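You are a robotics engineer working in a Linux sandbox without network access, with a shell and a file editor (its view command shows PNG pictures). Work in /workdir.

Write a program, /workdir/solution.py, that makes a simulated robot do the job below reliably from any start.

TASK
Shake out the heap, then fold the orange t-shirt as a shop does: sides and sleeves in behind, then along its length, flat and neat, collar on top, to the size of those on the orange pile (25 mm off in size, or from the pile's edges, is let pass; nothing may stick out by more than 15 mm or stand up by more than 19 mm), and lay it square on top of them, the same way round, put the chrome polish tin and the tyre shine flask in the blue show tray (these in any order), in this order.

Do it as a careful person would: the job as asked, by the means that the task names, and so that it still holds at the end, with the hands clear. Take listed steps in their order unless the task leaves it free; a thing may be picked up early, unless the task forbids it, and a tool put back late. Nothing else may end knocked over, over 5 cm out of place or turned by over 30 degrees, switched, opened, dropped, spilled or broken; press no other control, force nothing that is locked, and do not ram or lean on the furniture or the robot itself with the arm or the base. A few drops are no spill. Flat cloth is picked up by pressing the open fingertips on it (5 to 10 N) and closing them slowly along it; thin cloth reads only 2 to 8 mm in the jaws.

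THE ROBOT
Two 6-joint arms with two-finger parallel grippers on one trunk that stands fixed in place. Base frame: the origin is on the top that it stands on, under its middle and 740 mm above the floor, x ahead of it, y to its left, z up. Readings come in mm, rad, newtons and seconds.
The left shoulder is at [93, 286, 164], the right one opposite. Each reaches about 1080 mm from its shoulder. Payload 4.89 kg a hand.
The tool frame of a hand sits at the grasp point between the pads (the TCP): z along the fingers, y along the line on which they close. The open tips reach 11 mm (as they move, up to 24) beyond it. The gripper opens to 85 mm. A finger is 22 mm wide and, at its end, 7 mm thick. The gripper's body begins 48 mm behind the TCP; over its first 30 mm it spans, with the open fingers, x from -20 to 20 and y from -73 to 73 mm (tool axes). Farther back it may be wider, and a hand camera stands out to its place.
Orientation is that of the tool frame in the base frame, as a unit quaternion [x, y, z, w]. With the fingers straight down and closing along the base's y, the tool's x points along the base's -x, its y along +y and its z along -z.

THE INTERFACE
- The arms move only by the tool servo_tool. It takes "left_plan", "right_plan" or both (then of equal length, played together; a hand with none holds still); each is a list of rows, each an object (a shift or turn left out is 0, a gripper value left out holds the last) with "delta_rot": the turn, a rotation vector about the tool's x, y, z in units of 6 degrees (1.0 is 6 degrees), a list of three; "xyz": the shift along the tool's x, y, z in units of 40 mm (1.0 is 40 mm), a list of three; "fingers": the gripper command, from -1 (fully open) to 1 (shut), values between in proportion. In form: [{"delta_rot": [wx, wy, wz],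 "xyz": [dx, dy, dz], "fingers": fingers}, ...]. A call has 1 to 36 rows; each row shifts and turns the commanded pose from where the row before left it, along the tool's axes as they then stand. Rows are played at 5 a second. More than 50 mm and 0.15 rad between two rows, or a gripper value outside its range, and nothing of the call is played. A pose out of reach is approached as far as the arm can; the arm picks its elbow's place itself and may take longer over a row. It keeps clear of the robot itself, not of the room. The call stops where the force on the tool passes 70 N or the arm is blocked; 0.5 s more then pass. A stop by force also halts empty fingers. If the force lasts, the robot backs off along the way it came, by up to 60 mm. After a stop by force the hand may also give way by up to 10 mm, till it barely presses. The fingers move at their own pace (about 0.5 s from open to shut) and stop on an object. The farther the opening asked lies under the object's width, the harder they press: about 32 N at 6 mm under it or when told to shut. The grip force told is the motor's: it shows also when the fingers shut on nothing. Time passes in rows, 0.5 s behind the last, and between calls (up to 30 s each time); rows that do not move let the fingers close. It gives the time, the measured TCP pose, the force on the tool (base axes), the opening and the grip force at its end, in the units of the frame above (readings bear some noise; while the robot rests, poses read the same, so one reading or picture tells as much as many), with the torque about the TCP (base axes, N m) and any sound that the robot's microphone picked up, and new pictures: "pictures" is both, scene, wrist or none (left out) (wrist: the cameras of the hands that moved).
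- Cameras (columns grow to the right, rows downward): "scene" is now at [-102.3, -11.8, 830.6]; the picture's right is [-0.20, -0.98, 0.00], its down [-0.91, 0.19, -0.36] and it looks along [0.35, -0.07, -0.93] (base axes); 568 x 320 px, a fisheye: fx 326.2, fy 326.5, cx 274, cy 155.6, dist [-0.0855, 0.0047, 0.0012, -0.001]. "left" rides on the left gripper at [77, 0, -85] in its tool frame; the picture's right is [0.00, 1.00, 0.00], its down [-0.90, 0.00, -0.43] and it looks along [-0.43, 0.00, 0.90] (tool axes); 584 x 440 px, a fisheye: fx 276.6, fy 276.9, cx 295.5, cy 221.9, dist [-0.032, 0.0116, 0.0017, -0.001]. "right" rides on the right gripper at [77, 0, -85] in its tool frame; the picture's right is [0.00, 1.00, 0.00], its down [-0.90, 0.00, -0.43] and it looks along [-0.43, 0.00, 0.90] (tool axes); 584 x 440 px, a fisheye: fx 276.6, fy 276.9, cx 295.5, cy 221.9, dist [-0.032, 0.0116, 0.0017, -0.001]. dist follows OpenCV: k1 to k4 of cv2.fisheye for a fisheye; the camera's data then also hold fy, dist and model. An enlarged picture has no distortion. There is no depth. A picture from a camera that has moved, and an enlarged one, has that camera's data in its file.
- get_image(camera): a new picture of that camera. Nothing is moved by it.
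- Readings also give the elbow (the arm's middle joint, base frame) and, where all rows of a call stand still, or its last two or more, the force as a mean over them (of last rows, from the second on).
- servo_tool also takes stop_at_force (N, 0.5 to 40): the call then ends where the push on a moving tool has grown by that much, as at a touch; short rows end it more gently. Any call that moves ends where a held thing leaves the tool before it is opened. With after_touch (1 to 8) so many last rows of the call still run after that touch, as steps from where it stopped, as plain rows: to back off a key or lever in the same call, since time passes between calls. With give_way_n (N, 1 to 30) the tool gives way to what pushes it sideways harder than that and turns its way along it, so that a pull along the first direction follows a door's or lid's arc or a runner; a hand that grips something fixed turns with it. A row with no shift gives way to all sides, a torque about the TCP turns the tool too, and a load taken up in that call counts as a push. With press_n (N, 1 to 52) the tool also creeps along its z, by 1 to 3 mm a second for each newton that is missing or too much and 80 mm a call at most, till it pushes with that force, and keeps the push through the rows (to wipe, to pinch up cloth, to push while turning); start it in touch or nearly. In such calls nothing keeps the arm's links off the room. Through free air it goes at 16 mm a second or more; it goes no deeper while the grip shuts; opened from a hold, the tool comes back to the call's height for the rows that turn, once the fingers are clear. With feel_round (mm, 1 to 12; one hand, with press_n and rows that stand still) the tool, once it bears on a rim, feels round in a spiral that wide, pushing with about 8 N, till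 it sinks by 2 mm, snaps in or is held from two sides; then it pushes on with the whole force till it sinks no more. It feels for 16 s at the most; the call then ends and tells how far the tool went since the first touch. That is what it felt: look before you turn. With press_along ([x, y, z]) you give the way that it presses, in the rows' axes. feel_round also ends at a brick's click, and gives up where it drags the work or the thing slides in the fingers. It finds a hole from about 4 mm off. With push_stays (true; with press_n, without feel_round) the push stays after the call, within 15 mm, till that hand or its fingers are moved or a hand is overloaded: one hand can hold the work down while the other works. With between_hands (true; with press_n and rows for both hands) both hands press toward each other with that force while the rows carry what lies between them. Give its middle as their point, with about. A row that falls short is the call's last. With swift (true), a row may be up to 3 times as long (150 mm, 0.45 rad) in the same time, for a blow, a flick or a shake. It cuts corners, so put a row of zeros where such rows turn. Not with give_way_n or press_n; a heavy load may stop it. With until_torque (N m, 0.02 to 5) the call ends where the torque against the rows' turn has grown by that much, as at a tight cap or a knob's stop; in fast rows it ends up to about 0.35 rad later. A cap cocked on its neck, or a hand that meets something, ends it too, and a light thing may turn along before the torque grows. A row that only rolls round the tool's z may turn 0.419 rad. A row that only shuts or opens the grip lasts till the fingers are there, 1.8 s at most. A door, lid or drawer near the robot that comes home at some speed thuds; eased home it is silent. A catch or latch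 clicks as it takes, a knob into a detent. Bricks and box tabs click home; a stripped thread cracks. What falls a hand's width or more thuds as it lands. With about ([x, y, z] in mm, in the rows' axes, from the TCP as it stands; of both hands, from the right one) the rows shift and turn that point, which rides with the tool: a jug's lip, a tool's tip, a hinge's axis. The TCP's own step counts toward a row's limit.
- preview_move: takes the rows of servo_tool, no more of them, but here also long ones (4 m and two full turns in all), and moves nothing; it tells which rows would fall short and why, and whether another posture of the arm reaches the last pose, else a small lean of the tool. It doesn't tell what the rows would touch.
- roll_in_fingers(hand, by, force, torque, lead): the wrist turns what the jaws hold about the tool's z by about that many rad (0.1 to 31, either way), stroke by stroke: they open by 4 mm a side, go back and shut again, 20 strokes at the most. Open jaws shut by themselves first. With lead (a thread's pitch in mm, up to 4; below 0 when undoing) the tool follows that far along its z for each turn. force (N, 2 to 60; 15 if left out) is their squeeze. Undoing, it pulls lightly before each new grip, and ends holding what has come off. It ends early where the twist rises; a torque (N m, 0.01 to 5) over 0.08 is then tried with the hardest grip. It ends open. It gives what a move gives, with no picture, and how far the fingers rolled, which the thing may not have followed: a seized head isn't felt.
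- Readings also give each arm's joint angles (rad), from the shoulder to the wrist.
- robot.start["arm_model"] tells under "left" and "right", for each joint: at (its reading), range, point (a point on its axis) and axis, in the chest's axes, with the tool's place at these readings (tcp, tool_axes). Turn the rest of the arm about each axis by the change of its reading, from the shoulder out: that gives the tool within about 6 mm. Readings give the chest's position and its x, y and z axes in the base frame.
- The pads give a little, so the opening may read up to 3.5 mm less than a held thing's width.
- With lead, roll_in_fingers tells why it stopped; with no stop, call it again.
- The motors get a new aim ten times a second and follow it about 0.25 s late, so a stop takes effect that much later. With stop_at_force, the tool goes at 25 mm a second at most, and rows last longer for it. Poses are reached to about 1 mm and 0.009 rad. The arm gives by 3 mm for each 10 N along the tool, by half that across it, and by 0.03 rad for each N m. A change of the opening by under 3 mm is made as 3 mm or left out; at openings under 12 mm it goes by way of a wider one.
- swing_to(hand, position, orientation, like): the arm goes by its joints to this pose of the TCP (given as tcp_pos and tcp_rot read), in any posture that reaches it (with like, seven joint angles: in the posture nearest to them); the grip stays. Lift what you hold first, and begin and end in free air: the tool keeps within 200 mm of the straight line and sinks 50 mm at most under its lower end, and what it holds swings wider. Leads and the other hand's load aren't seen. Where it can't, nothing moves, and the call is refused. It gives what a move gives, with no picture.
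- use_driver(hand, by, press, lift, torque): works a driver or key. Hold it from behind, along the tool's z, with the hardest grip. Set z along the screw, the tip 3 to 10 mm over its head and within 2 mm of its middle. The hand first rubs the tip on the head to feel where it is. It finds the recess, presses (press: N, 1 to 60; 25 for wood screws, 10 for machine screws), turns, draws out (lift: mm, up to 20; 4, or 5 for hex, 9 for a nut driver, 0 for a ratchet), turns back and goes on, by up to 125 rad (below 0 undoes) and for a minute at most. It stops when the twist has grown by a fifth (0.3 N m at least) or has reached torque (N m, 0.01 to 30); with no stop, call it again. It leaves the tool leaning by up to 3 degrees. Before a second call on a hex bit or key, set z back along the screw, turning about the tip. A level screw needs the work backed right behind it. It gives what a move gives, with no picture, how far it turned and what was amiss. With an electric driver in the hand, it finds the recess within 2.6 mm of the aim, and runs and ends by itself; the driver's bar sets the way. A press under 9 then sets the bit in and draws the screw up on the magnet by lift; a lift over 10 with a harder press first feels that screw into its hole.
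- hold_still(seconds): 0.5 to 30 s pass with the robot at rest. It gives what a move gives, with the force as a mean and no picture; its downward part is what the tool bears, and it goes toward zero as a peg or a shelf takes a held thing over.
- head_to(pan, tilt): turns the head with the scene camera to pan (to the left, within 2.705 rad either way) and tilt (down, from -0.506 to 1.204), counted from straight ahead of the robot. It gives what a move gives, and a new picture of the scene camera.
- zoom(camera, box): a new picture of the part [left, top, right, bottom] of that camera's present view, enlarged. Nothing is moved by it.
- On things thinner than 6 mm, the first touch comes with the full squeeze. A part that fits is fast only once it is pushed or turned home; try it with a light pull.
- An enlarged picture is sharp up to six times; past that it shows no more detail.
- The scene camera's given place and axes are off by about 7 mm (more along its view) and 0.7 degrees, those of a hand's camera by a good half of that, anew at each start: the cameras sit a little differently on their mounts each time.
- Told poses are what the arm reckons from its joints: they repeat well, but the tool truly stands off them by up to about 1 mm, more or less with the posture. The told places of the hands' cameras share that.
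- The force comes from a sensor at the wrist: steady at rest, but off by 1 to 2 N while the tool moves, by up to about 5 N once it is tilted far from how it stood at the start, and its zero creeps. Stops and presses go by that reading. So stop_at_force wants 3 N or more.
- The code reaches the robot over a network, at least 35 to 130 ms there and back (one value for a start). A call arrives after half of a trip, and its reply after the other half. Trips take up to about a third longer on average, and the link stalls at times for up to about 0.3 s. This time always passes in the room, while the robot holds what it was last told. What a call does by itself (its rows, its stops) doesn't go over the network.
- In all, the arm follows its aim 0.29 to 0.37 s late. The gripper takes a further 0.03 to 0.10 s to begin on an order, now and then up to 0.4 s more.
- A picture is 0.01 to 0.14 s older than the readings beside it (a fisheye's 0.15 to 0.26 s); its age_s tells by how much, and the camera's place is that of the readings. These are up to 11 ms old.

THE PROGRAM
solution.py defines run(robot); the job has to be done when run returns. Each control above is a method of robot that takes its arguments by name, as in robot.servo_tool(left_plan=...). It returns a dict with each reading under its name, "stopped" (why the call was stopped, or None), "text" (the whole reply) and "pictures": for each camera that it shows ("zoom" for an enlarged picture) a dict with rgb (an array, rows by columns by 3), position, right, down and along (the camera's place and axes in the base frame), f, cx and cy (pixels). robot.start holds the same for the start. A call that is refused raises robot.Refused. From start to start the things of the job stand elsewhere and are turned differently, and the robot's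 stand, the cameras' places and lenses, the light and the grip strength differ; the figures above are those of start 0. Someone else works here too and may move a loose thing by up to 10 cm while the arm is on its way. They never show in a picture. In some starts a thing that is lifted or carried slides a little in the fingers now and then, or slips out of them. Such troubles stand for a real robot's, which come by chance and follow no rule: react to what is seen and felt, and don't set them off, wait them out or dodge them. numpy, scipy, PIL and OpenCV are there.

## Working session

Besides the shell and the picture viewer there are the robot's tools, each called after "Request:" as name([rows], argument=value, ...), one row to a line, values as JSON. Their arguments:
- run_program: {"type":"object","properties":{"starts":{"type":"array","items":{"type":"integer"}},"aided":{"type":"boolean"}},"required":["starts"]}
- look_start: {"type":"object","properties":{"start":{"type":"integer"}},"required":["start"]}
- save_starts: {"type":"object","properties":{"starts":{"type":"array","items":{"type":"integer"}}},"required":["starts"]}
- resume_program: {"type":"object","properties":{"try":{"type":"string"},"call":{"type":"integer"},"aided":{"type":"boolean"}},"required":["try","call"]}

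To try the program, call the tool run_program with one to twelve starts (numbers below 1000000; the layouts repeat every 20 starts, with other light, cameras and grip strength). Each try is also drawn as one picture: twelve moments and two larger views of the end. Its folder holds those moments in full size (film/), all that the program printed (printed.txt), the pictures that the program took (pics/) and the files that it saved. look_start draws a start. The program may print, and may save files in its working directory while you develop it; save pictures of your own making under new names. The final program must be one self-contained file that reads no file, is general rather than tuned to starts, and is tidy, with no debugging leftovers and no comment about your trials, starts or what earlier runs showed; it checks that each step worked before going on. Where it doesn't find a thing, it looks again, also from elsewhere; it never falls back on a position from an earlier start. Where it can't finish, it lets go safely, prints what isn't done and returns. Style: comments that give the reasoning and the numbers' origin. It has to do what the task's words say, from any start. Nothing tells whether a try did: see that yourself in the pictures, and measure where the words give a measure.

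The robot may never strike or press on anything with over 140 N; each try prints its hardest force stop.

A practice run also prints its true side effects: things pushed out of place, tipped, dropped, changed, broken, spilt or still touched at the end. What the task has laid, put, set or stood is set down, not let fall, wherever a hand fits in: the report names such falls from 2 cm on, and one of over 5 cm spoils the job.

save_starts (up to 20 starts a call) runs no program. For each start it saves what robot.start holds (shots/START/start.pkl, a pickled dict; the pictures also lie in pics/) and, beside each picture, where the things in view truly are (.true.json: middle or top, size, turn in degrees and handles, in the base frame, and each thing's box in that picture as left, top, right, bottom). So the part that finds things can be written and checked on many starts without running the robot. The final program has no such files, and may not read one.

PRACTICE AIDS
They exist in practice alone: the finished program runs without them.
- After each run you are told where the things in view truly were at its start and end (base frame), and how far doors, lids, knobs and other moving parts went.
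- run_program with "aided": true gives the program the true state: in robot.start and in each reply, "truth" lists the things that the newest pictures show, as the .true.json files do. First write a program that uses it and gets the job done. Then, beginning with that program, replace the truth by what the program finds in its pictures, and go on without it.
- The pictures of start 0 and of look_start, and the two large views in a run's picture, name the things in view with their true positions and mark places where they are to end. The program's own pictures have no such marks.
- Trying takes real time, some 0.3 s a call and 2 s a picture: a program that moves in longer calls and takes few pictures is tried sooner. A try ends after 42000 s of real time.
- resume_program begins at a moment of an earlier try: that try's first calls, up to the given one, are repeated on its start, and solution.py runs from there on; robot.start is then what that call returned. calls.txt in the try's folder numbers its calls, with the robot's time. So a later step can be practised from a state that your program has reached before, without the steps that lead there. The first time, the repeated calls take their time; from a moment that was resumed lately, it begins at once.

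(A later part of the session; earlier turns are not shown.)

```bash
cd /workdir && cat w/p2.py
```

```text
# -------------------------------------------------------------------------------------- pictures

# The shirt lying flat, measured from above: x across from its middle, y from the hem.
HALF_WIDTH, HALF_SPAN, LENGTH = 229, 352, 667  # to the side seam, to the sleeve's tip, to the collar's points
COLLAR_WIDTH, NECK_DEPTH = 152, 23  # between the collar's points
PILE_WIDTH, PILE_LENGTH, PILE_TOP = 286, 372, 39
FOLD_X = PILE_WIDTH / 2
CUFF_TO_FOLD = 240
TRAY_TOP, TRAY_FLOOR, BOARD_TOP = 30, 4, 10
TIN_WIDTH, TIN_HEIGHT = 52, 36
FLASK_WIDTH, FLASK_DEPTH, FLASK_SHOULDER, FLASK_HEIGHT = 44, 30, 85, 103


class Box:
    """A rectangle on the bench. `axis` runs along its length."""

    def __init__(self, middle, axis, width, length):
        self.middle, self.axis, self.width, self.length = middle, axis, width, length
        self.across = right_of(axis)

    @classmethod
    def around(cls, points):
        middle, (a, b), degrees = cv2.minAreaRect(points.astype(np.float32))
        axis = heading(degrees * DEG) if a > b else left_of(heading(degrees * DEG))
        return cls(vec(*middle), axis if axis[1] > 0 else -axis, min(a, b), max(a, b))

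    def point(self, x, y):
        return self.middle + x * self.across + y * self.axis

    def corners(self, margin=0):
        x, y = self.width / 2 + margin, self.length / 2 + margin
        return np.array([self.point(x, y), self.point(-x, y), self.point(-x, -y), self.point(x, -y)])

    def outside(self, points):
        """How far points lie outside; negative within."""
        d = points - self.middle
        return np.maximum(np.abs(d @ self.across) - self.width / 2, np.abs(d @ self.axis) - self.length / 2)


class Picture:
    """An enlarged picture of a hand's camera; those have no distortion."""

    def __init__(self, picture, shift):
        self.rgb, self.f, self.centre = picture["rgb"], picture["f"], vec(picture["cx"], picture["cy"])
        self.position = TO_BENCH.apply(picture["position"]) + shift
        self.axes = TO_BENCH.apply([picture[k] for k in ("right", "down", "along")])

    def pixels(self, points):
        d = (points - self.position) @ self.axes.T
        return self.centre + self.f * d[..., :2] / np.maximum(d[..., 2:], 1)

    def seen_on(self, points, z, plane):
        """Where points at height z appear on a map of another plane."""
        eye = self.position
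        return eye[:2] + (points - eye[:2]) * (eye[2] - plane) / (eye[2] - z)


class Map:
    """A picture redrawn to scale on the level plane at height z, its colours relative to the grey bench."""

    def __init__(self, picture, z, low, high, cell=1.5):
        self.picture, self.z, self.low, self.cell = picture, z, vec(*low), cell
        self.places = np.stack(np.meshgrid(*(np.arange(a, b, cell) for a, b in zip(low, high))), -1)
        pixels = picture.pixels(np.dstack([self.places, np.full(self.places.shape[:2], z)])).astype(np.float32)
        rgb = cv2.GaussianBlur(cv2.remap(picture.rgb, pixels, None, cv2.INTER_LINEAR), (3, 3), 0) + 1.0
        whole = picture.rgb[::4, ::4].reshape(-1, 3) + 1.0
        green, blue = whole[:, 1] / whole[:, 0], whole[:, 2] / whole[:, 0]
        grey = whole[(green > 0.84) & (blue > 0.68) & (blue < 1.3) & (whole[:, 0] > 70)]
        self.rgb = rgb / (np.median(grey, 0) if len(grey) else 128)
        self.seen = rgb.sum(-1) > 4
        self.green, self.blue = self.rgb[..., 1] / self.rgb[..., 0], self.rgb[..., 2] / self.rgb[..., 0]

    def cells(self, points):
        return np.round((points - self.low) / self.cell).astype(np.int32)

    def disc(self, diameter):
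        return cv2.getStructuringElement(cv2.MORPH_ELLIPSE, (int(diameter / self.cell) | 1,) * 2)

    def is_plain(self):
        return (np.abs(self.green - 1) < 0.08) & (np.abs(self.blue - 1) < 0.17) & self.seen

    def is_blue(self):
        return (self.blue > 1.8) & (self.blue > 1.25 * self.green)

    def is_green(self):
        return (self.green > 1.3) & (self.green > 1.3 * self.blue)

    def is_wood(self):
        return (self.green > 0.7) & (self.green < 0.92) & (self.blue > 0.35) & (self.blue < 0.75)

    def is_orange(self):
        # The cloth has green/red 0.48, and 0.69 where it blurs half into the bench. Parts of the
        # wooden floor reach that too, so the looser test only counts right beside plain cloth.
        sure = cv2.morphologyEx(np.uint8((self.green < 0.6) & (self.blue < 0.42)), cv2.MORPH_OPEN, self.disc(7))
        return (self.green < 0.69) & (self.blue < 0.55) & (cv2.dilate(sure, self.disc(13)) > 0)

    def blobs(self, mask, least_area, bridge=3):
        """The patches of a mask, largest first, with holes filled and gaps up to `bridge` closed."""
        mask = cv2.morphologyEx(np.uint8(mask), cv2.MORPH_CLOSE, self.disc(bridge))
        mask = cv2.morphologyEx(mask, cv2.MORPH_OPEN, self.disc(5))
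        contours, _ = cv2.findContours(mask, cv2.RETR_EXTERNAL, cv2.CHAIN_APPROX_NONE)
        contours = [c for c in contours if cv2.contourArea(c) * self.cell ** 2 > least_area]
        return [Blob(self, c) for c in sorted(contours, key=cv2.contourArea, reverse=True)]

    def hidden_by(self, box, height):
        """The cells that a thing of that height covers in this picture."""
        corners = box.corners(8)
        seen = np.vstack([self.picture.seen_on(corners, z, self.z) for z in (0, height)])
        mask = np.zeros(self.seen.shape, np.uint8)
        return cv2.fillConvexPoly(mask, cv2.convexHull(self.cells(seen)), 1) > 0


class Blob:
    """A patch on a map."""

    def __init__(self, chart, contour):
        self.map = chart
        self.mask = cv2.drawContours(np.zeros(chart.seen.shape, np.uint8), [contour], -1, 1, -1) > 0
        self.outline = chart.low + contour[:, 0] * chart.cell
        self.points = chart.places[self.mask]
        self.middle, self.area = self.points.mean(0), len(self.points) * chart.cell ** 2
        self.box = Box.around(self.outline)
        self.fill = self.area / (self.box.width * self.box.length)

    def extreme(self, direction):
        return self.outline[np.argmax(self.outline @ direction)]

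    def edge(self, start, direction):
        """Where the patch ends on the line through `start`, going along `direction`."""
        d = self.outline - start
        along = (d @ direction)[np.abs(d @ left_of(direction)) < 3]
        if not len(along):
            raise Trouble("the shirt's outline is not where it should be")
        return start + along.max() * direction

    def inward(self, point):
        """The direction from a point of the outline into the patch."""
        return unit(self.points[norm(self.points - point) < 45].mean(0) - point)

    def print_middle(self):
        """The middle of the white print, which is on the shirt's front; None if it doesn't show."""
        white = self.mask & (self.map.green > 0.8) & (self.map.rgb[..., 1] > 0.95)
        white &= cv2.erode(np.uint8(self.mask), self.map.disc(25)) > 0
        # Its white parts cover about 5000 mm^2.
        return self.map.places[white].mean(0) if white.sum() * self.map.cell ** 2 > 2500 else None

    def walk(self, start, distance, direction):
        """The point of the outline at that distance from `start`, on the side that `direction` tells."""
        ring = self.outline[np.abs(norm(self.outline - start) - distance) < 2]
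        if not len(ring):
            raise Trouble("the shirt's outline is not where it should be")
        return ring[np.argmax(ring @ direction)]

    def collar(self):
        """The middle between the collar's points and the way it faces: the hull bridges the neck there."""
        hull = cv2.convexHull(self.outline.astype(np.float32))[:, 0].astype(float)
        found = []
        for a, b in zip(hull, np.roll(hull, 1, 0)):
            top, axis = (a + b) / 2, left_of(unit(b - a))
            axis = axis * np.sign((top - self.middle) @ axis)
            if abs(norm(b - a) - COLLAR_WIDTH) < 30 and unit(top - self.middle) @ axis > 0.9:
                found.append((abs((top - self.edge(top, axis)) @ axis - NECK_DEPTH), top, axis))
        misfit, *collar = min(found, key=lambda entry: entry[0], default=[np.inf])
        return collar if misfit < 14 else None


def bench_edges(chart):
    """v of the bench's right and left edge: the widest band in which its grey shows."""
    share = chart.is_plain()[:, np.abs(chart.places[0, :, 0] - 560) < 220].mean(1)
    ends = np.flatnonzero(np.diff(np.r_[0, share > 0.12, 0])).reshape(-1, 2)
    if not len(ends):
        raise Trouble("the bench is not in view")
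    return chart.low[1] + ends[np.argmax(np.diff(ends)), :] * chart.cell


def as_diagonal(shirt):
    """Grips for lay_face_down and the shirt's axis at the first, if it lies as lay_diagonal leaves it.

    The sleeve that hung free then lies flat at the near left, its top edge running away from the robot.
    """
    corner, cuff = shirt.extreme(vec(0, -1)), shirt.extreme(vec(-1, 1))
    if norm(shirt.outline - cuff).max() < 400:
        return None
    # From the sleeve's tip it is 254 to where the side fold meets the shoulder, at 34 degrees to the hem.
    shoulder = shirt.walk(cuff, CUFF_TO_FOLD, vec(1, 1))
    top_edge = unit(shoulder - cuff)
    axis = heading(angle_of(top_edge) + 56 * DEG)
    bulge = (shirt.edge((cuff + shoulder) / 2, left_of(top_edge)) - cuff) @ left_of(top_edge)
    square = norm(shirt.edge(cuff + 25 * top_edge, right_of(top_edge)) - cuff)
    # The cuff is 135 wide with the armpit's notch behind it.
    if abs(angle_of(top_edge)) < 40 * DEG and abs(bulge - 5) < 17 and square > 90 and 400 < norm(shoulder - corner) < 650:
        return shoulder - 20 * axis, corner + 18 * shirt.inward(corner), axis
    return None


def as_flat(shirt, top, axis):
    """The same grips on a shirt that lies either face up, if its near half is spread out."""
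    across = right_of(axis)
    corner = shirt.extreme(-across - 1.5 * axis)
    side, hem = (unit(shirt.walk(corner, 150, way) - corner) for way in (axis, across))
    # With one side folded in it still covers 250000 mm^2, and its collar's middle is 705 from a hem corner.
    if axis[1] < 0.8 or shirt.area < 215000 or not 630 < norm(top - corner) < 735 or abs(side @ hem) > 0.4:
        return None
    shoulder = shirt.edge(top - FOLD_X * across, axis)
    return shoulder - 20 * axis, corner + 18 * shirt.inward(corner), axis


def as_half_folded(shirt, top, axis):
    """A point of the far fold, its direction, and the near sleeve's tip and hem corner, if all lie right."""
    for _ in range(2):
        fold = np.array([shirt.edge(top - y * axis, right_of(axis)) for y in np.linspace(70, 570, 9)])
        axis = unit(fold[:4].mean(0) - fold[5:].mean(0))
    across = right_of(axis)
    tip, corner = shirt.extreme(-across), shirt.extreme(-across - 1.5 * axis)
    places = (np.array([fold.mean(0), tip, corner]) - top) @ across
    if np.ptp(fold @ across) < 35 and (np.abs(places - (FOLD_X, -HALF_SPAN, -HALF_WIDTH)) < (35, 60, 70)).all():
        return fold.mean(0), axis, tip, corner
    return None


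def as_folded(shirt, axis):
    """The rectangle of a shirt whose sides are folded in, and how far its outline strays from it."""
    for _ in range(2):
        along = (shirt.outline - shirt.middle) @ axis
        # The shoulders slope for the top 35 mm, and the other end's corners are rounded.
        stations = shirt.middle + np.outer(np.linspace(along.min() + 40, along.max() - 65, 9), axis)
        sides = [np.array([shirt.edge(s, side * right_of(axis)) for s in stations]) for side in (-1, 1)]
        centres = np.mean(sides, 0)
        axis = unit(centres[5:].mean(0) - centres[:4].mean(0))
    middle, across = centres.mean(0), right_of(axis)
    bottom = np.mean([shirt.edge(middle + x * across, -axis) for x in np.linspace(-80, 80, 5)], 0) @ axis
    top = (shirt.outline @ axis).max()
    box = Box(middle + ((top + bottom) / 2 - middle @ axis) * axis, axis, norm(sides[1] - sides[0]).mean(), top - bottom)
    return box, max(np.abs(box.outside(np.vstack(sides))).max(), box.outside(shirt.outline).max())


def find_tray(picture, near):
    chart = Map(picture, TRAY_TOP, near - 250, near + 250)
    return next((b.box for b in chart.blobs(chart.is_blue(), 1.5e4, 9) if 110 < b.box.width < 160), None)


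def find_flask(picture, near):
    """The flask's green shoulders. Its sides show as well unless the camera is right above it."""
    chart = Map(picture, BOARD_TOP + FLASK_SHOULDER, near - 250, near + 250, 1)
    return next((b.box for b in chart.blobs(chart.is_green(), 500, 25)), None)


def find_tin(picture, near):
    """The tin's lid mirrors the room, so it is known by its round rim rather than by a colour."""
    chart = Map(picture, BOARD_TOP + TIN_HEIGHT, near - 250, near + 250, 1)
    shade = cv2.GaussianBlur(np.log(chart.rgb), (0, 0), 1)
    slope_v, slope_u = np.gradient(shade, axis=(0, 1))
    rim = []
    for d in heading(np.arange(0, 360, 10) * DEG).T:
        outward, sideways = (np.abs(slope_u * a + slope_v * b).max(-1) for a, b in (d, left_of(d)))
        edge = cv2.dilate(np.clip((outward - sideways) / 0.03, 0, 1), chart.disc(3))
        rim.append(np.roll(edge, -np.round(TIN_WIDTH / 2 * d[::-1]).astype(int), (0, 1)))
    score = cv2.GaussianBlur(np.mean(rim, 0), (0, 0), 1)
    best = np.unravel_index(np.argmax(score), score.shape)
    # All of the rim has to show: the flask and the tray's corners make up as much as 0.87 of a circle.
    return Box(chart.places[best], vec(0, 1), TIN_WIDTH, TIN_WIDTH) if score[best] > 0.9 else None
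```

```bash
cd /workdir && sed -n 1,300p w/p3.py
```

```text
# ----------------------------------------------------------------------------------------- grips

ACROSS_SHIRT = {L: -90 * DEG, R: 90 * DEG}  # yaws that close the jaws along u, with the cameras turned outward
SIDES = {L: 1, R: -1}  # the left hand takes the far side of a folded shirt
STRIP_THICKNESS, PACKET_THICKNESS = 5.5, 8.7  # 4 sheets lying, and 8 under a fingertip


def pinch(hand, at, yaw, gap):
    """The poses, from open to shut, that gather a ridge of cloth between the fingertips."""
    lean = Pose.of(vec(*at, 0), within_reach(hand, Pose(at, 0, yaw), gap)[1]).lean
    if norm(lean) > 0.5 * DEG:
        # Both tips must bear on the cloth, so a hand that has to lean closes across its lean.
        outward = angle_of(at - FOOT[hand])
        yaw, lean = outward, unit(lean) * (norm(lean) + 3 * DEG)
        at = at + unit(lean) * 11 * min(1, norm(lean) / 0.3)
    # Two sheets lie 3.4 high, and 2 deeper makes the 7 N that the pinch wants.
    return [resting(hand, Pose(at, 0, yaw, lean, gap * share), 1.4) for share in (1, 0.7, 0.4, 0, 0)]


def scoop(hand, edge, inward, yaw, thickness, inset):
    """The poses that take a folded edge with all its layers.

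    The inner fingertip pins the cloth while the outer one sweeps along the floor and in under it.
    """
    poses = []
    # Where the jaws don't open far enough, the outer one comes down on the edge's two sheets.
    floor = 2.5 * (inset > OPEN + 3)
    for gap in np.linspace(min(inset + 22, OPEN), thickness, 5):
        # Leaning further, the wrist would come down to the height of the flask.
        lean = min(np.arcsin((thickness - floor) / (gap + FINGER)), 27 * DEG)
        at = edge + inward * (inset - (gap + FINGER) / 2 * np.cos(lean))
        poses.append(resting(hand, Pose(at, 0, yaw, lean * inward, gap), floor - 1.5))
    return poses + [poses[-1].but(gap=0)]


# ------------------------------------------------------------------------------------------- job

VIEW = [146, 0, 446, 300]  # the part of a hand's picture that the fingers leave free
CAMERA_BEHIND = 77
OVERVIEW = Pose((460, -130), 620, 0)  # from here the left camera sees the bench's whole width
PARKED = Pose((60, -480), 390, 45 * DEG)  # here the right arm is out of that view

SIDE_SPAN = 612  # from the shoulder's grip to the hem corner's
HEM_AHEAD = 20
HEM_OUT = 30
HEM_FLAP_BACK = 55
FOLD_WIDTH = 291
TIP_UP = 8
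SLEEVE_LEAN = 50
HEM_TRAVEL, HEM_INSET, HEM_FORCE = 242, 48, 7
SLIDE_FORCE, TURN_RADIUS, TURN_LAG = 8, 85, 3 * DEG
FOOT_FROM_EDGE = 130
CARRY_X, HEM_PIN, CARRY_FORCE, LANDING, PLACE_AHEAD, SWEEP_Z = 108, 85, 10, -15, 5, 17
CARRY_REACH, MOST_SWING = 980, 24 * DEG
MOST_ACTIONS = 30


def above(point):
    """A hand's pose from which a folded shirt at that point fills the part of its picture that is used."""
    return Pose(point + vec(CAMERA_BEHIND - 60, 0), 440, 0)


class Job:
    def __init__(self, robot):
        self.robot, self.arms = robot, Arms(robot)
        self.shift = np.zeros(3)

    # ---- looking

    def picture(self, hand):
        self.robot.hold_still(seconds=0.5)  # a picture is up to 0.26 s old
        zoom = self.robot.zoom(camera=hand, box=VIEW)["pictures"]["zoom"]
        return Picture(zoom, self.shift * (hand == L))

    def withdraw(self, left):
        """Lifts both hands, parks the right one and brings the left one to a pose."""
        now = {hand: self.arms.pose(hand) for hand in (L, R)}
        ways = {hand: [pose.but(z=max(pose.z, 190), gap=OPEN)] for hand, pose in now.items()}
        ways[L] += [left.but(z=min(left.z, max(now[L].z, 390))), left]
        ways[R] += [PARKED.but(at=(250, -480), z=340)] * int(norm(now[R].at - PARKED.at) > 250) + [PARKED]
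        self.arms.move(ways, 140)

    def survey(self):
        """Finds the bench's edges, the pile, and the free lane between it and the things by the robot."""
        self.withdraw(OVERVIEW)
        ahead = self.picture(L)
        # Turned half round about itself, the camera errs the opposite way, which reveals its error.
        self.arms.move({L: [OVERVIEW.but(at=2 * ahead.position[:2] - OVERVIEW.at, yaw=-180 * DEG)]}, 140)
        behind = self.picture(L)
        a, b = (np.float32(np.log(Map(p, 10, (180 + m, -480 + m), (680 - m, 60 - m), 1).blue))
                for p, m in ((ahead, 25), (behind, 0)))
        self.shift = (vec(*cv2.minMaxLoc(cv2.matchTemplate(b, a, cv2.TM_CCOEFF_NORMED))[3], 25) - 25) / 2
        ahead.position += self.shift
        behind.position -= self.shift

        self.right_edge, self.left_edge = bench_edges(Map(ahead, 0, (200, -600), (900, 450)))
        chart = Map(behind, BOARD_TOP, (0, self.right_edge + 8), (400, 60))
        trays, boards = chart.blobs(chart.is_blue(), 5000), chart.blobs(chart.is_wood(), 3000)
        chart = Map(ahead, PILE_TOP, (400, self.right_edge), (1100, self.left_edge))
        orange = chart.blobs(chart.is_orange(), 3e4)
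        if not (trays and boards and orange):
            raise Trouble("the tray, the board or the pile is not in view")
        self.things_end = max(blob.outline[:, 0].max() for blob in trays + boards)
        self.tray, self.board = trays[0].box, Box.around(np.vstack([blob.outline for blob in boards]))
        flask = find_flask(behind, self.board.middle)
        self.flask_end = flask.corners()[:, 0].max() if flask else self.things_end
        self.home = self.pile = self.find_pile(max(orange, key=lambda blob: blob.middle[0]).middle)
        self.lane = (self.things_end + self.home.corners()[:, 0].min()) / 2

    def find_pile(self, near, top=PILE_TOP, beside=None):
        """The pile seen from right above, where none of its sides show. `beside` is a box to ignore."""
        for _ in range(3):
            self.withdraw(above(near))
            chart = Map(self.picture(L), top, near - 300, near + 300)
            mask = chart.is_orange() & ~(chart.hidden_by(beside, PILE_TOP) if beside else False)
            for blob in chart.blobs(mask, 5e4)[:1]:
                box = blob.box
                if norm(box.middle - near) < 45 and abs(box.length - PILE_LENGTH) < 60:
                    self.pile_seen = blob
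                    axis = max(box.axis, box.across, -box.across, key=lambda d: d[1])
                    return Box(box.middle + 4 * axis, axis, PILE_WIDTH, PILE_LENGTH)
                near = box.middle
        raise Trouble("the pile can't be made out")

    def shirt_from(self, pose, z):
        self.withdraw(pose)
        chart = Map(self.picture(L), z, (90, self.right_edge + 2), (940, self.left_edge - 2))
        return next(iter(chart.blobs(chart.is_orange() & ~chart.hidden_by(self.pile, PILE_TOP), 1.5e4, 9)), None)

    def find_shirt(self):
        for side in (0, -120, 120):
            shirt = self.shirt_from(OVERVIEW.but(at=OVERVIEW.at + vec(0, side)), 8)
            if shirt and shirt.fill > 0.8 and shirt.box.width > 240 and shirt.box.length < 470:
                # A packet is some 35 mm high, so its outline is true only from right above.
                shirt = self.shirt_from(above(shirt.middle), 18)
            if shirt:
                return shirt
        raise Trouble("the shirt is not on the bench")

    # ---- taking hold of cloth and letting go

    def take(self, grips, force=7):
        """Comes down with open fingers, corrects the height by the force felt, and closes."""
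        arms = self.arms
        ways = {}
        for hand, (first, *_) in grips.items():
            now = arms.pose(hand)
            halfway = now.towards(first, 0.6).but(z=max(0.6 * now.z, 200), gap=first.gap)
            ways[hand] = [halfway, first.but(z=first.z + 120), first.but(z=first.z + 55)]
        arms.move(ways, [140, 140, 70])
        free = {hand: arms.push(hand) for hand in grips}
        arms.move({hand: [poses[0].but(z=poses[0].z + 15), poses[0]] for hand, poses in grips.items()}, [45, 20])
        closing = {}
        for hand, poses in grips.items():
            # The arm gives 0.3 mm for each N.
            rise = np.clip(0.3 * (arms.push(hand) - free[hand] - force), -2.5, 12)
            offset = arms.pose(hand).z - poses[0].z + rise
            closing[hand] = [pose.but(z=pose.z + offset) for pose in poses]
        arms.move(closing)
        for hand in grips:
            if arms.gap(hand) < 1.2:
                raise Trouble(f"the {hand} hand caught no cloth")

    def lay(self, ways, opening, step=48):
        """Follows the ways, then goes through each hand's opening poses and lifts clear."""
        count = len(ways[L])
        ways = {hand: ways[hand] + poses + [poses[-1].but(z=poses[-1].z + 45)] for hand, poses in opening.items()}
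        self.arms.move(ways, list(np.broadcast_to(step, count)) + [48] * (len(ways[L]) - count))

    def lay_pinched(self, ways, step=48):
        ends = {hand: way[-1] for hand, way in ways.items()}
        self.lay(ways, {hand: [end.but(z=end.z + dz, gap=40) for dz in (1, 2, 4)] for hand, end in ends.items()}, step)

    def put_down(self):
        """After a mishap: lays whatever cloth is still held into the lane, and opens both hands."""
        arms = self.arms
        now = {hand: arms.pose(hand) for hand in (L, R)}
        held = [pose for hand, pose in now.items() if arms.asked[hand] < 20 and arms.gap(hand) > 1.2]
        if held and max(pose.z for pose in held) > 60:
            # Both hands shift alike, so that they don't pull against each other.
            shift = vec(self.lane, self.right_edge + 280) - np.mean([pose.at for pose in held], 0)
            ways = {hand: [pose.but(z=max(pose.z, 300)), OVERVIEW if hand == L else PARKED] for hand, pose in now.items()}
            ways.update({hand: [pose.but(z=max(pose.z, 300))] * 2 + [pose.but(at=pose.at + shift, z=z) for z in (300, 30)]
                         for hand, pose in now.items() if pose in held})
            try:
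                arms.move(ways, 80)
            except Trouble as trouble:
                print("Letting go here, since", trouble)
        arms.move({hand: [arms.pose(hand).but(gap=50)] * 2 for hand in (L, R)})

    # ---- from the heap to the flat shirt

    def shake_out(self, shirt):
        """Hangs the shirt from its most outlying tip, shakes it and takes its lowest corner too."""
        outline = shirt.outline
        free = (self.pile.outside(outline) > 50) & (norm(outline - FOOT[L]) > 160) & (outline[:, 0] > self.things_end + 30)
        tip = outline[np.argmax(norm(outline - shirt.middle) * free)]
        inward = shirt.inward(tip)
        # The hand always faces the cloth, so that it hangs the same way round each time.
        midway = angle_of(tip - FOOT[L]) + 14 * DEG  # the yaw at the middle of the wrist's range
        yaw = midway + np.clip(wrap(angle_of(inward) - midway), -165 * DEG, 165 * DEG)
        self.take({L: pinch(L, tip + 18 * inward, yaw, 70)}, 6)

        # Its diagonal is 777 long, so at 860 it hangs free.
        spot = vec(self.lane + 15, self.right_edge + 250)
        high = Pose(spot, 860, ACROSS_SHIRT[L], 60 * DEG * unit(spot - FOOT[L]))
        low = high.but(z=770)
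        foot, line = vec(self.lane - 45, self.right_edge + FOOT_FROM_EDGE), heading(77 * DEG)
        left = [self.arms.pose(L).but(z=180), high.but(z=580, lean=(0, 0)), high] + [low, low, high, high] * 2
        left += [Pose(foot, z, high.yaw) for z in (830, 765)]
        # Lowered at 45 degrees, the cloth is laid down from its lowest corner on without being dragged.
        left += [Pose(foot + s * line, 765 - s, high.yaw) for s in (120, 260, 450)]
        above = Pose(foot + 20 * line, 240, angle_of(line))
        waiting = above.but(at=foot - vec(260, 40), z=330)
        right = [PARKED] * (len(left) - 3) + [waiting, waiting.towards(above, 0.3), above]
        self.arms.move({L: left, R: right}, [100, 100, 100] + [120] * 8 + [100, 70, 70, 70, 70])

        chart = Map(self.picture(R), 5, (foot[0] - 150, self.right_edge + 2), foot + vec(190, 280))
        for tail in chart.blobs(chart.is_orange(), 1500, 9)[:1]:
            corner = tail.extreme(-line)
            self.take({R: pinch(R, corner + 18 * tail.inward(corner), angle_of(line), 60)})
            # A shirt that hung shorter than its diagonal has touched down later.
            return self.lay_diagonal(735 - max((corner - foot) @ line - 80, 0))
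        raise Trouble("the shirt's lowest corner is not in view")

    def lay_diagonal(self, span):
        """Held by a sleeve and the opposite hem corner, the other sleeve hangs lowest and is laid out flat."""
        lane, edge = self.lane, self.right_edge
        hang, onward = vec(max(lane - 420, 115), min(edge + 418, -62)), heading(-70 * DEG)
        stages = [  # the right hand's place and height; from it to the left hand: angle, share of the span
            (self.arms.pose(R).at, 260, 75, 0.75), ((lane - 255, edge + 180), 540, 47, 0.9), (hang, 520, 20, 1),
            (hang - 20 * onward, 450, 20, 1), (hang + 220 * onward, 210, 20, 1),
            ((lane - 150, edge + 110), 110, 33, 0.65), ((lane - 110, edge + 50), 12, 43, 0.46)]
        right = [Pose(at, z, 35 * DEG) for at, z, _, _ in stages]
        left = [Pose(at + span * share * heading(degrees * DEG), z, -145 * DEG) for at, z, degrees, share in stages]
        left[0], left[-1] = left[0].but(z=420, yaw=-110 * DEG), left[-1].but(z=22)
        self.lay_pinched({L: left, R: right}, [80, 80, 80, 55, 55, 55, 55])

    def far_fold_site(self):
        """Where the far fold is to lie: its hem end and its direction."""
        def drawback(site):
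            hem, axis = site
            across = right_of(axis)
            top_edge = hem + np.linspace(LENGTH * axis - 219 * across, 490 * axis - 495 * across, 15)
            clashes = (25 - self.pile.outside(hem + np.outer(np.arange(0, 640, 10), axis)).min(),
                       self.things_end + 25 - (hem - (FOLD_X + HALF_WIDTH) * across)[0],
                       88 - norm(top_edge - FOOT[L]).min())
            overhang = self.right_edge + 38 - hem[1] + max((FOLD_X + HALF_WIDTH) * across[1], 0)
            # The further out, the less of the near sleeve comes to lie on the tray.
            return 10 * np.maximum(clashes, 0).sum() + abs(overhang) + 300 * abs(axis[0]) - 0.2 * hem[0]

        # The right hand reaches out to u = 730 at the hem.
        return min(((vec(u, self.right_edge + dv), heading(degrees * DEG)) for u in range(560, 731, 10)
                    for dv in range(-60, 61, 10) for degrees in range(84, 99, 2)), key=drawback)

    def lay_face_down(self, shoulder, corner, shoulder_axis):
        """Hangs the shirt from one side and lays it down away from the robot, which turns it over.

        The left hand holds it on the fold line, so that sleeve hangs in by itself and comes to lie on top.
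        """
        self.take({L: pinch(L, shoulder, angle_of(-shoulder_axis), 45), R: pinch(R, corner, ACROSS_SHIRT[R], 45)})
        hem, axis = self.far_fold_site()
        across = right_of(axis)
        # The lower sleeve hangs 120 below the body. It touches down first, further in, and so lies outward.
        back = max(-590, 110 - hem[0])
        stages = [  # of the left hand and of the right one: how far beyond the fold, how high
            (-330, 470, -330, 540), (back, 530, -440, 600), (back, 510, -440, 585), (-500, 478, -410, 550), (-400, 398, -370, 470),
            (-300, 302, -297 + HEM_AHEAD, 372), (-180, 185, -180 + HEM_AHEAD, 258), (-35, 40, HEM_OUT - 15, 100), (-8, 16, HEM_OUT, 58),
            (0, 11, -12, 42), (0, 10, -HEM_FLAP_BACK, 14)]
        ways = {L: [self.arms.pose(L).but(z=170)], R: [self.arms.pose(R).but(z=210)]}
        for left_x, left_z, right_x, right_z in stages:
            length = np.sqrt(SIDE_SPAN ** 2 - (left_x - right_x) ** 2 - (left_z - right_z) ** 2)
            left = hem + left_x * across + (14 + length) * axis
            # Both hands give way to the right while the left one passes its own foot.
            give = vec(0, min(FOOT[L][1] - 112 + 0.45 * max(left[0] - 370, 0) - left[1], 0))
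            ways[L].append(Pose(left + give, left_z, angle_of(-axis)))
            ways[R].append(Pose(hem + right_x * across + 14 * axis + give, right_z, angle_of(axis)))
        self.lay_pinched(ways, [80, 80, 70, 12, 40, 48, 48, 48, 48, 35, 40, 35])

    # ---- folding

    def fold_side(self, shirt, fold, axis, tip, corner):
        """Turns the near side over like a page, by its sleeve's tip and its hem corner."""
        across = right_of(axis)
        # Where the sleeve's tip lies by the tray, it is taken further along its top edge.
        along_top = tip + 18 * shirt.inward(tip) + np.outer(np.arange(0, 70, 5), 0.8 * across + 0.6 * axis)
        grips = {L: max(along_top, key=lambda at: min(self.tray.outside(at), 32)), R: corner + 18 * shirt.inward(corner)}
        grips[R] += max(self.right_edge + 18 - grips[R][1], 0) * axis
        self.take({hand: pinch(hand, at, ACROSS_SHIRT[hand] + angle_of(across), 45) for hand, at in grips.items()})
        ways = {}
        for hand, at in grips.items():
            radius = (fold - at) @ across - FOLD_WIDTH
            # The arc is flatter than a circle, so that it doesn't lift the body.
            ways[hand] = [Pose(at + (1 - np.cos(a)) * (radius * across + TIP_UP / 2 * (hand == L) * axis), 3 + 0.75 * radius * np.sin(a) + 10 * a / np.pi,
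                               ACROSS_SHIRT[hand] + angle_of(across), -{L: SLEEVE_LEAN, R: 25}[hand] * DEG * a / np.pi * across)
                          for a in np.linspace(0, np.pi, 7)[1:]]
        self.lay(ways, {hand: [way[-1].but(z=way[-1].z + dz, gap=35) for dz in (3, 6, 10)] for hand, way in ways.items()})
```

```bash
cd /workdir && sed -n 300,580p w/p3.py
```

```text
    def slide_shirt(self, ways):
        """Follows the ways with shut fingers pressed on the cloth, which holds to them better than to the bench."""
        arms = self.arms
        ways = {hand: [resting(hand, pose.but(gap=0), 11) for pose in way] for hand, way in ways.items()}
        arms.move({hand: [way[0].but(z=z) for z in (200, 70, way[0].z)] for hand, way in ways.items()}, [140, 100, 30])
        arms.move({hand: [arms.pose(hand)] * 3 for hand in ways}, press_n=SLIDE_FORCE)
        sunk = {hand: way[0].z - arms.pose(hand).z for hand, way in ways.items()}
        arms.move({hand: [pose.but(z=pose.z - sunk[hand]) for pose in way[1:]] for hand, way in ways.items()}, 30,
                  press_n=SLIDE_FORCE)
        arms.move({hand: [arms.pose(hand).but(z=z) for z in (25, 70)] for hand in ways})

    def fold_hem(self, shirt, strip):
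        """Turns the hem end over onto the back, after drawing the strip clear of the left arm by it."""
        axis, across = strip.axis, strip.across
        edges = {hand: shirt.edge(strip.point(side * (strip.width / 2 - 42), 0), -axis) for hand, side in SIDES.items()}
        lacking = self.right_edge + 26 - min(edge[1] for edge in edges.values())
        if lacking > 0:  # the outer fingers need that much of the bench
            start = Pose(strip.point(0, strip.length / 2 - 190), 0, angle_of(-axis))
            # What hangs over the edge isn't seen, and the cloth follows 10 mm late.
            return self.slide_shirt({L: [start, start.but(at=start.at + (lacking + max(LENGTH + 15 - strip.length, 0) + 18) * axis)]})
        grips = {hand: scoop(hand, edges[hand], axis, angle_of(across) - np.pi * (hand == L), STRIP_THICKNESS, HEM_INSET) for hand in (L, R)}
        self.take(grips, HEM_FORCE)
        # A slanting hem has to end up slanting the other way for the fold to be square.
        slant = (edges[L] - edges[R]) @ axis
        # Leaning back, the right wrist must stay right of v = -30 to clear the left upper arm.
        back = np.clip((-50 - edges[R][1] - HEM_TRAVEL - slant) / WRIST_BACK / DEG, 0, 30)
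        stages = [  # how far towards the collar, how high; the lean that way, the lean that keeps the wrists apart; how far over
            (-50, 60, 15, 0, 0), *[(-235, 165, -15, 0, 0)] * 3, (-110, 205, -5, 0, 0.2), (90, 195, -back / 2, 4, 0.7),
            (HEM_TRAVEL - 55, 125, -back, 6, 1), (HEM_TRAVEL, 35, -back, 7, 1)]
        ways = {hand: [held.but(at=held.at + (y - SIDES[hand] * over * slant) * axis, z=z,
                                lean=(lean * axis - SIDES[hand] * apart * across) * DEG)
                       for y, z, lean, apart, over in stages] for hand, (*_, held) in grips.items()}
        # Opened, the hands go on, so that the rear fingers stroke the hem flat while the front ones pass over the collar.
        opening = [(0, 30, -back / 2, None), (10, 26, -back / 6, 35), (22, 27, 4, 55), (26, 27, 8, 55), (HEM_INSET + 35, 25, 10, 55)]
        self.lay(ways, {hand: [way[-1].but(at=way[-1].at + y * axis, z=z, gap=gap, lean=(lean * axis - SIDES[hand] * 7 * across) * DEG)
                               for y, z, lean, gap in opening] for hand, way in ways.items()})

    def turn_packet(self, packet):
        """Turns its collar to the right, so that turning it over brings the collar to the left, like the pile's.

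        The hands go round each other, which they can do for a good quarter of a turn at a time.
        """
        whole = wrap(-90 * DEG - angle_of(packet.axis) + 30 * DEG) - 30 * DEG
        turn = whole / 2 if whole < -110 * DEG else whole
        # Its rounded corners sweep a circle of 225 about its centre of weight. They may hang over the bench's edge for a moment.
        pivot = packet.point(0, -18)
        sites = [vec(self.things_end + 228, self.right_edge + dv) for dv in range(245, 155, -5)]
        # In the end it leaves all the room it can to the pile, and to the right hand's camera by the flask.
        home = vec(max(self.things_end + 165, self.flask_end + 222), self.right_edge + 226)
        site = next((site for site in sites if self.pile.outside(site + 225 * heading(np.arange(0, 2, 0.05)).T).min() > 5), sites[-1])
        turns = np.linspace(0, turn + np.sign(turn) * TURN_LAG, 7)
        stages = [(pivot, 0)] + [(site, t) for t in turns] + [(home, turns[-1])] * int(turn == whole)
        ways = {L: [], R: []}
        for centre, turned in stages:
            line = 50 * DEG - turn / 2 + turned  # from the right hand to the left one
            for hand, side in SIDES.items():
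                outward = side * heading(line)
                ways[hand].append(Pose(centre + TURN_RADIUS * outward, 0, line - np.pi * (hand == L), -10 * DEG * outward))
        self.slide_shirt(ways)

    # ---- onto the pile

    def slide_pile(self, goal):
        """Moves the pile in one stroke of the open fingers against a long side."""
        pile = self.pile
        shift, turn = goal.middle - pile.middle, wrap(angle_of(goal.axis) - angle_of(pile.axis))
        side = -np.sign(shift @ pile.across)
        # Pushed off its middle by c, a sliding box turns by c / 127^2 for each mm; 127 is its mean radius.
        offset = np.clip(side * 127 ** 2 * turn / norm(shift), -115, 115)

        def fingers(share, distance, z):
            box = Box(pile.middle + share * shift, heading(angle_of(pile.axis) + share * turn), 0, 0)
            # From the robot's side the hand leans, so that only its tips touch, below what lies on top.
            lean = 20 * DEG * box.across * (side < 0)
            return Pose(box.point(side * (PILE_WIDTH / 2 + 10 + distance), offset), z, angle_of(box.across), lean, OPEN)

        self.arms.move({L: [fingers(0, 25, 220), fingers(0, 25, 80)]}, 120)
        try:
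            self.arms.move({L: [fingers(0, 25, 9)] + [fingers(share, 0, 9) for share in np.linspace(0, 1, 5)]}, [35] + [13] * 5)
        except Trouble as trouble:
            print("The pile is looked for again, since", trouble)
        now = self.arms.pose(L)
        self.arms.move({L: [now.but(at=now.at + 25 * side * goal.across, z=z) for z in (now.z, 90)]}, [25, 45])

    def bring_pile_in_reach(self, packet, grip_y):
        """The right arm can't reach over the pile where it stands, so it is drawn closer for a moment."""
        def strain(pile):
            landing, end = (pile.point(-CARRY_X, y) - FOOT[R] for y in (-pile.length / 2, grip_y))
            # The last term asks for room to lean the hand back by 10 degrees.
            return np.maximum([norm(landing) - CARRY_REACH, norm(end) - CARRY_REACH,
                               norm(end) * (angle_of(end) - MOST_SWING) + 42], 0).sum()

        def drawback(goal):
            rim = np.array([goal.point(-goal.width / 2, y) for y in np.linspace(-0.5, 0.5, 20) * goal.length])
            return strain(goal) + 10 * max(14 - packet.outside(rim).min(), 0) + 0.05 * norm(goal.middle - self.pile.middle)

        self.pile = self.find_pile(self.pile.middle, beside=packet)
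        for _ in range(2):
            pile, start = self.pile, angle_of(self.pile.axis)
            goals = [Box(pile.middle + travel * left_of(heading(start + turn / 2)), heading(start + turn), pile.width, pile.length)
                     for travel in range(15, 260, 5) for turn in np.linspace(0, 90 * travel / 127 ** 2, 13)
                     if start + turn < 115 * DEG or turn == 0]
            goal = min(goals, key=drawback)
            if strain(pile) < strain(goal) + 30:
                return
            self.slide_pile(goal)
            self.pile = self.find_pile(goal.middle, beside=packet)

    def stack(self, shirt, packet):
        """Takes the packet by its shoulders, together with its hem, and lays it on the pile fold first.

        Hung up and laid down the other way, it is turned over.
        """
        # The shorter the packet, the nearer its hem lies to the collar's points.
        bare = 2 * packet.length - 662
        tail = packet.length - max(np.clip(bare + 28, HEM_PIN, OPEN + 19), bare + 16)
        grip_y = tail - packet.length / 2
        self.bring_pile_in_reach(packet, grip_y)
        pile = self.pile
        lying = Box(packet.middle, -packet.axis, packet.width, packet.length)  # with its axis the way it travels
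        grips = {}
        for hand, side in SIDES.items():
            pin = lying.point(side * CARRY_X, -grip_y)
            edge = shirt.edge(pin, packet.axis)
            grips[hand] = scoop(hand, edge, lying.axis, angle_of(lying.across) - np.pi * (hand == L), PACKET_THICKNESS, norm(pin - edge))
        self.take(grips, CARRY_FORCE)

        # The right wrist gets only so far before it meets the left upper arm; from there on the hands lean ahead.
        normal = left_of(heading(MOST_SWING))
        wrist_y = (FOOT[R] - pile.point(-CARRY_X - 25, 0)) @ normal / (pile.axis @ normal)

        def over_pile(y, z, most_back, gap=None):
            return pile, y, PILE_TOP + z, max(np.arcsin(np.clip((y - wrist_y) / WRIST_BACK, -0.7, 0.7)), -most_back * DEG), 7, gap

        landing, end = LANDING - packet.length / 2, grip_y + PLACE_AHEAD
        stages = [  # over which box, where along it, how high, the lean that way, the lean that keeps the wrists apart, the opening
            (lying, 25 - grip_y, 80, 20 * DEG, 0, None), (lying, 110 - grip_y, tail - 40, 10 * DEG, 3, None),
            (lying, 170 - grip_y, tail + PILE_TOP + 60, 0, 7, None), over_pile(landing, tail + 50, 0), over_pile(landing, tail + 5, 0),
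            over_pile(end - 110, 120, 20), over_pile(end - 35, 55, 25), over_pile(end, 18, 25)]
        # Opened, the hands go on over the collar end, so that the rear fingers stroke it flat.
        opening = [over_pile(end + dy, 0, 15, gap) for dy, gap in ((12, 40), (28, 75), (34, 75), (80, 75), (130, 75))]
        ways, release = {}, {}
        for hand, side in SIDES.items():
            poses = [Pose(box.point(side * CARRY_X, y), z, angle_of(box.across) - np.pi * (hand == L),
                          lean * box.axis - side * apart * DEG * box.across, gap) for box, y, z, lean, apart, gap in stages + opening]
            ways[hand], release[hand] = poses[:len(stages)], []
            for pose in poses[len(stages):]:
                rear_rise = -(pose.gap + FINGER) * (pose.lean @ pile.axis)
                release[hand].append(resting(hand, pose, PILE_TOP + max(SWEEP_Z - max(rear_rise, 0), 3)))
        self.lay(ways, release, [40, 48, 48, 40, 20, 45, 35, 25])

    def pat(self, spots, gap=OPEN, depth=6):
        pile = self.pile
        way = []
        for x, y in spots:
            down = Pose(pile.point(x, y), PILE_TOP + depth, angle_of(pile.across), gap=gap)
            up = down.but(z=PILE_TOP + 68)
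            if not way:
                self.withdraw(up.but(z=190))
            self.arms.move({L: way + [up, up, down.but(z=PILE_TOP + 28), down]}, [48] * len(way) + [100, 100, 48, 25])
            way = [up, up]
        self.arms.move({L: way})

    def return_pile(self):
        for _ in range(3):
            self.pile = self.find_pile(self.pile.middle, PILE_TOP + 10)
            if abs((self.home.middle - self.pile.middle) @ self.pile.across) < 12:
                break
            self.slide_pile(self.home)
            self.pile = self.home

    def next_action(self, shirt):
        """The action that the shirt's present shape calls for, and its arguments."""
        collar = shirt.collar()
        if collar and shirt.print_middle() is None and shirt.area > 80000:
            box, ragged = as_folded(shirt, collar[1])
            if ragged < 30 and abs(box.width - PILE_WIDTH) < 30:
                if abs(box.length - PILE_LENGTH) < 35:
                    return (self.stack, shirt, box) if box.axis[1] < -np.cos(15 * DEG) else (self.turn_packet, box)
                if box.length > 570 and box.axis[1] > 0.9:
                    return self.fold_hem, shirt, box
            half_folded = box.length > 570 and box.axis[1] > 0.9 and as_half_folded(shirt, *collar)
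            if half_folded:
                return self.fold_side, shirt, *half_folded
        grips = collar and shirt.area > 150000 and as_flat(shirt, *collar) or shirt.fill < 0.75 and as_diagonal(shirt)
        return (self.lay_face_down, *grips) if grips else (self.shake_out, shirt)

    def fold_shirt(self):
        for _ in range(MOST_ACTIONS):
            shirt = self.find_shirt()
            try:
                action, *arguments = self.next_action(shirt)
                action(*arguments)
                if action == self.stack:
                    return self.return_pile()
            except Trouble as trouble:
                print("Once more, since", trouble)
                self.put_down()
        raise Trouble("the shirt would not fold neatly")

    # ---- the tin and the flask

    def locate(self, find, near, z):
        """Moves the right camera over a thing till it is seen from right above, first from higher up if need be."""
        def seen_from(spot, height):
            now = self.arms.pose(R)
            pose = Pose(spot + CAMERA_BEHIND * heading(PARKED.yaw), height, PARKED.yaw, gap=OPEN)
            self.arms.move({R: [now.but(z=max(now.z, 150)), pose]}, 110)
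            return find(self.picture(R), spot)

        wider = [box.middle + offset for offset in ((0, 0), (110, 0), (-110, 0)) for box in (self.board, self.tray)]
        for _ in range(10):
            box = seen_from(near, z)
            while box is None and wider:
                box, near = seen_from(wider.pop(0), 330), None
            if box is None:
                break
            if near is not None and norm(box.middle - near) < 10:
                return box
            near = box.middle
        raise Trouble("it is nowhere in view")

    def put_in_tray(self, find, width, grip_z, clearance, end):
        """Stands a thing in one half of the tray, gripped across `width` with the tips at height grip_z.

        It is carried with its foot at the height `clearance`, no higher than it must, in case it slips.
        """
        arms, near = self.arms, self.board.middle
        for _ in range(5):
            tray = self.tray = self.locate(find_tray, self.tray.middle, 260)
            thing = self.locate(find, near, 170)
            near = thing.middle
            if tray.outside(thing.middle) < -width / 2:
                return
            # In the tray the jaws close across it, and the camera stands out away from the flask.
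            yaw = grip_yaw = angle_of(tray.axis)
            if find is find_flask:
                grip_yaw = wrap(angle_of(thing.across), np.pi)
                yaw = grip_yaw + wrap(yaw - grip_yaw, np.pi)
            grip = Pose(thing.middle, grip_z, grip_yaw, gap=OPEN)
            arms.move({R: [grip.but(z=170), grip.but(z=BOARD_TOP + FLASK_HEIGHT + 10)]})
            arms.move({R: [grip]}, 20, stop_at_force=5)
            if not arms.state["stopped"]:
                arms.move({R: [grip.but(gap=gap) for gap in (width + 10, width + 2, width - 5, width - 5)]})
            if abs(arms.gap(R) - width) < 4.5 and arms.state[R + "_gripper_force"] > 8:
                spot, clear = tray.point(0, 38 * end), grip_z - BOARD_TOP + clearance
                try:
                    arms.move({R: [Pose(thing.middle, clear, grip_yaw), Pose(spot, clear, yaw)]}, 30)
                except Trouble as trouble:
                    print("Once more, since", trouble)
                # Wherever the hand has got to, what it holds is set down by touch rather than let fall.
                near = arms.pose(R).at
                arms.move({R: [arms.pose(R).but(z=grip_z - 12)]}, 8, stop_at_force=4)
            arms.move({R: [arms.pose(R).but(gap=max(width + 20, arms.gap(R)))] * 3})
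        raise Trouble("it could not be stood in the tray")


def run(robot):
    job = Job(robot)
    steps = {
        "looking the bench over": job.survey,
        "folding the t-shirt onto the pile": job.fold_shirt,
        "putting the flask in the tray": lambda: job.put_in_tray(find_flask, FLASK_WIDTH, 55, BOARD_TOP + TIN_HEIGHT + 6, 1),
        "putting the tin in the tray": lambda: job.put_in_tray(find_tin, TIN_WIDTH, 22, TRAY_TOP + 8, -1),
        "clearing the hands": lambda: job.withdraw(OVERVIEW)}
    for done, step in enumerate(steps.values()):
        try:
            step()
        except (Trouble, robot.Refused) as trouble:
            print(f"Stopped, since {trouble}. Not done:", ", ".join(list(steps)[done:]))
            return
```

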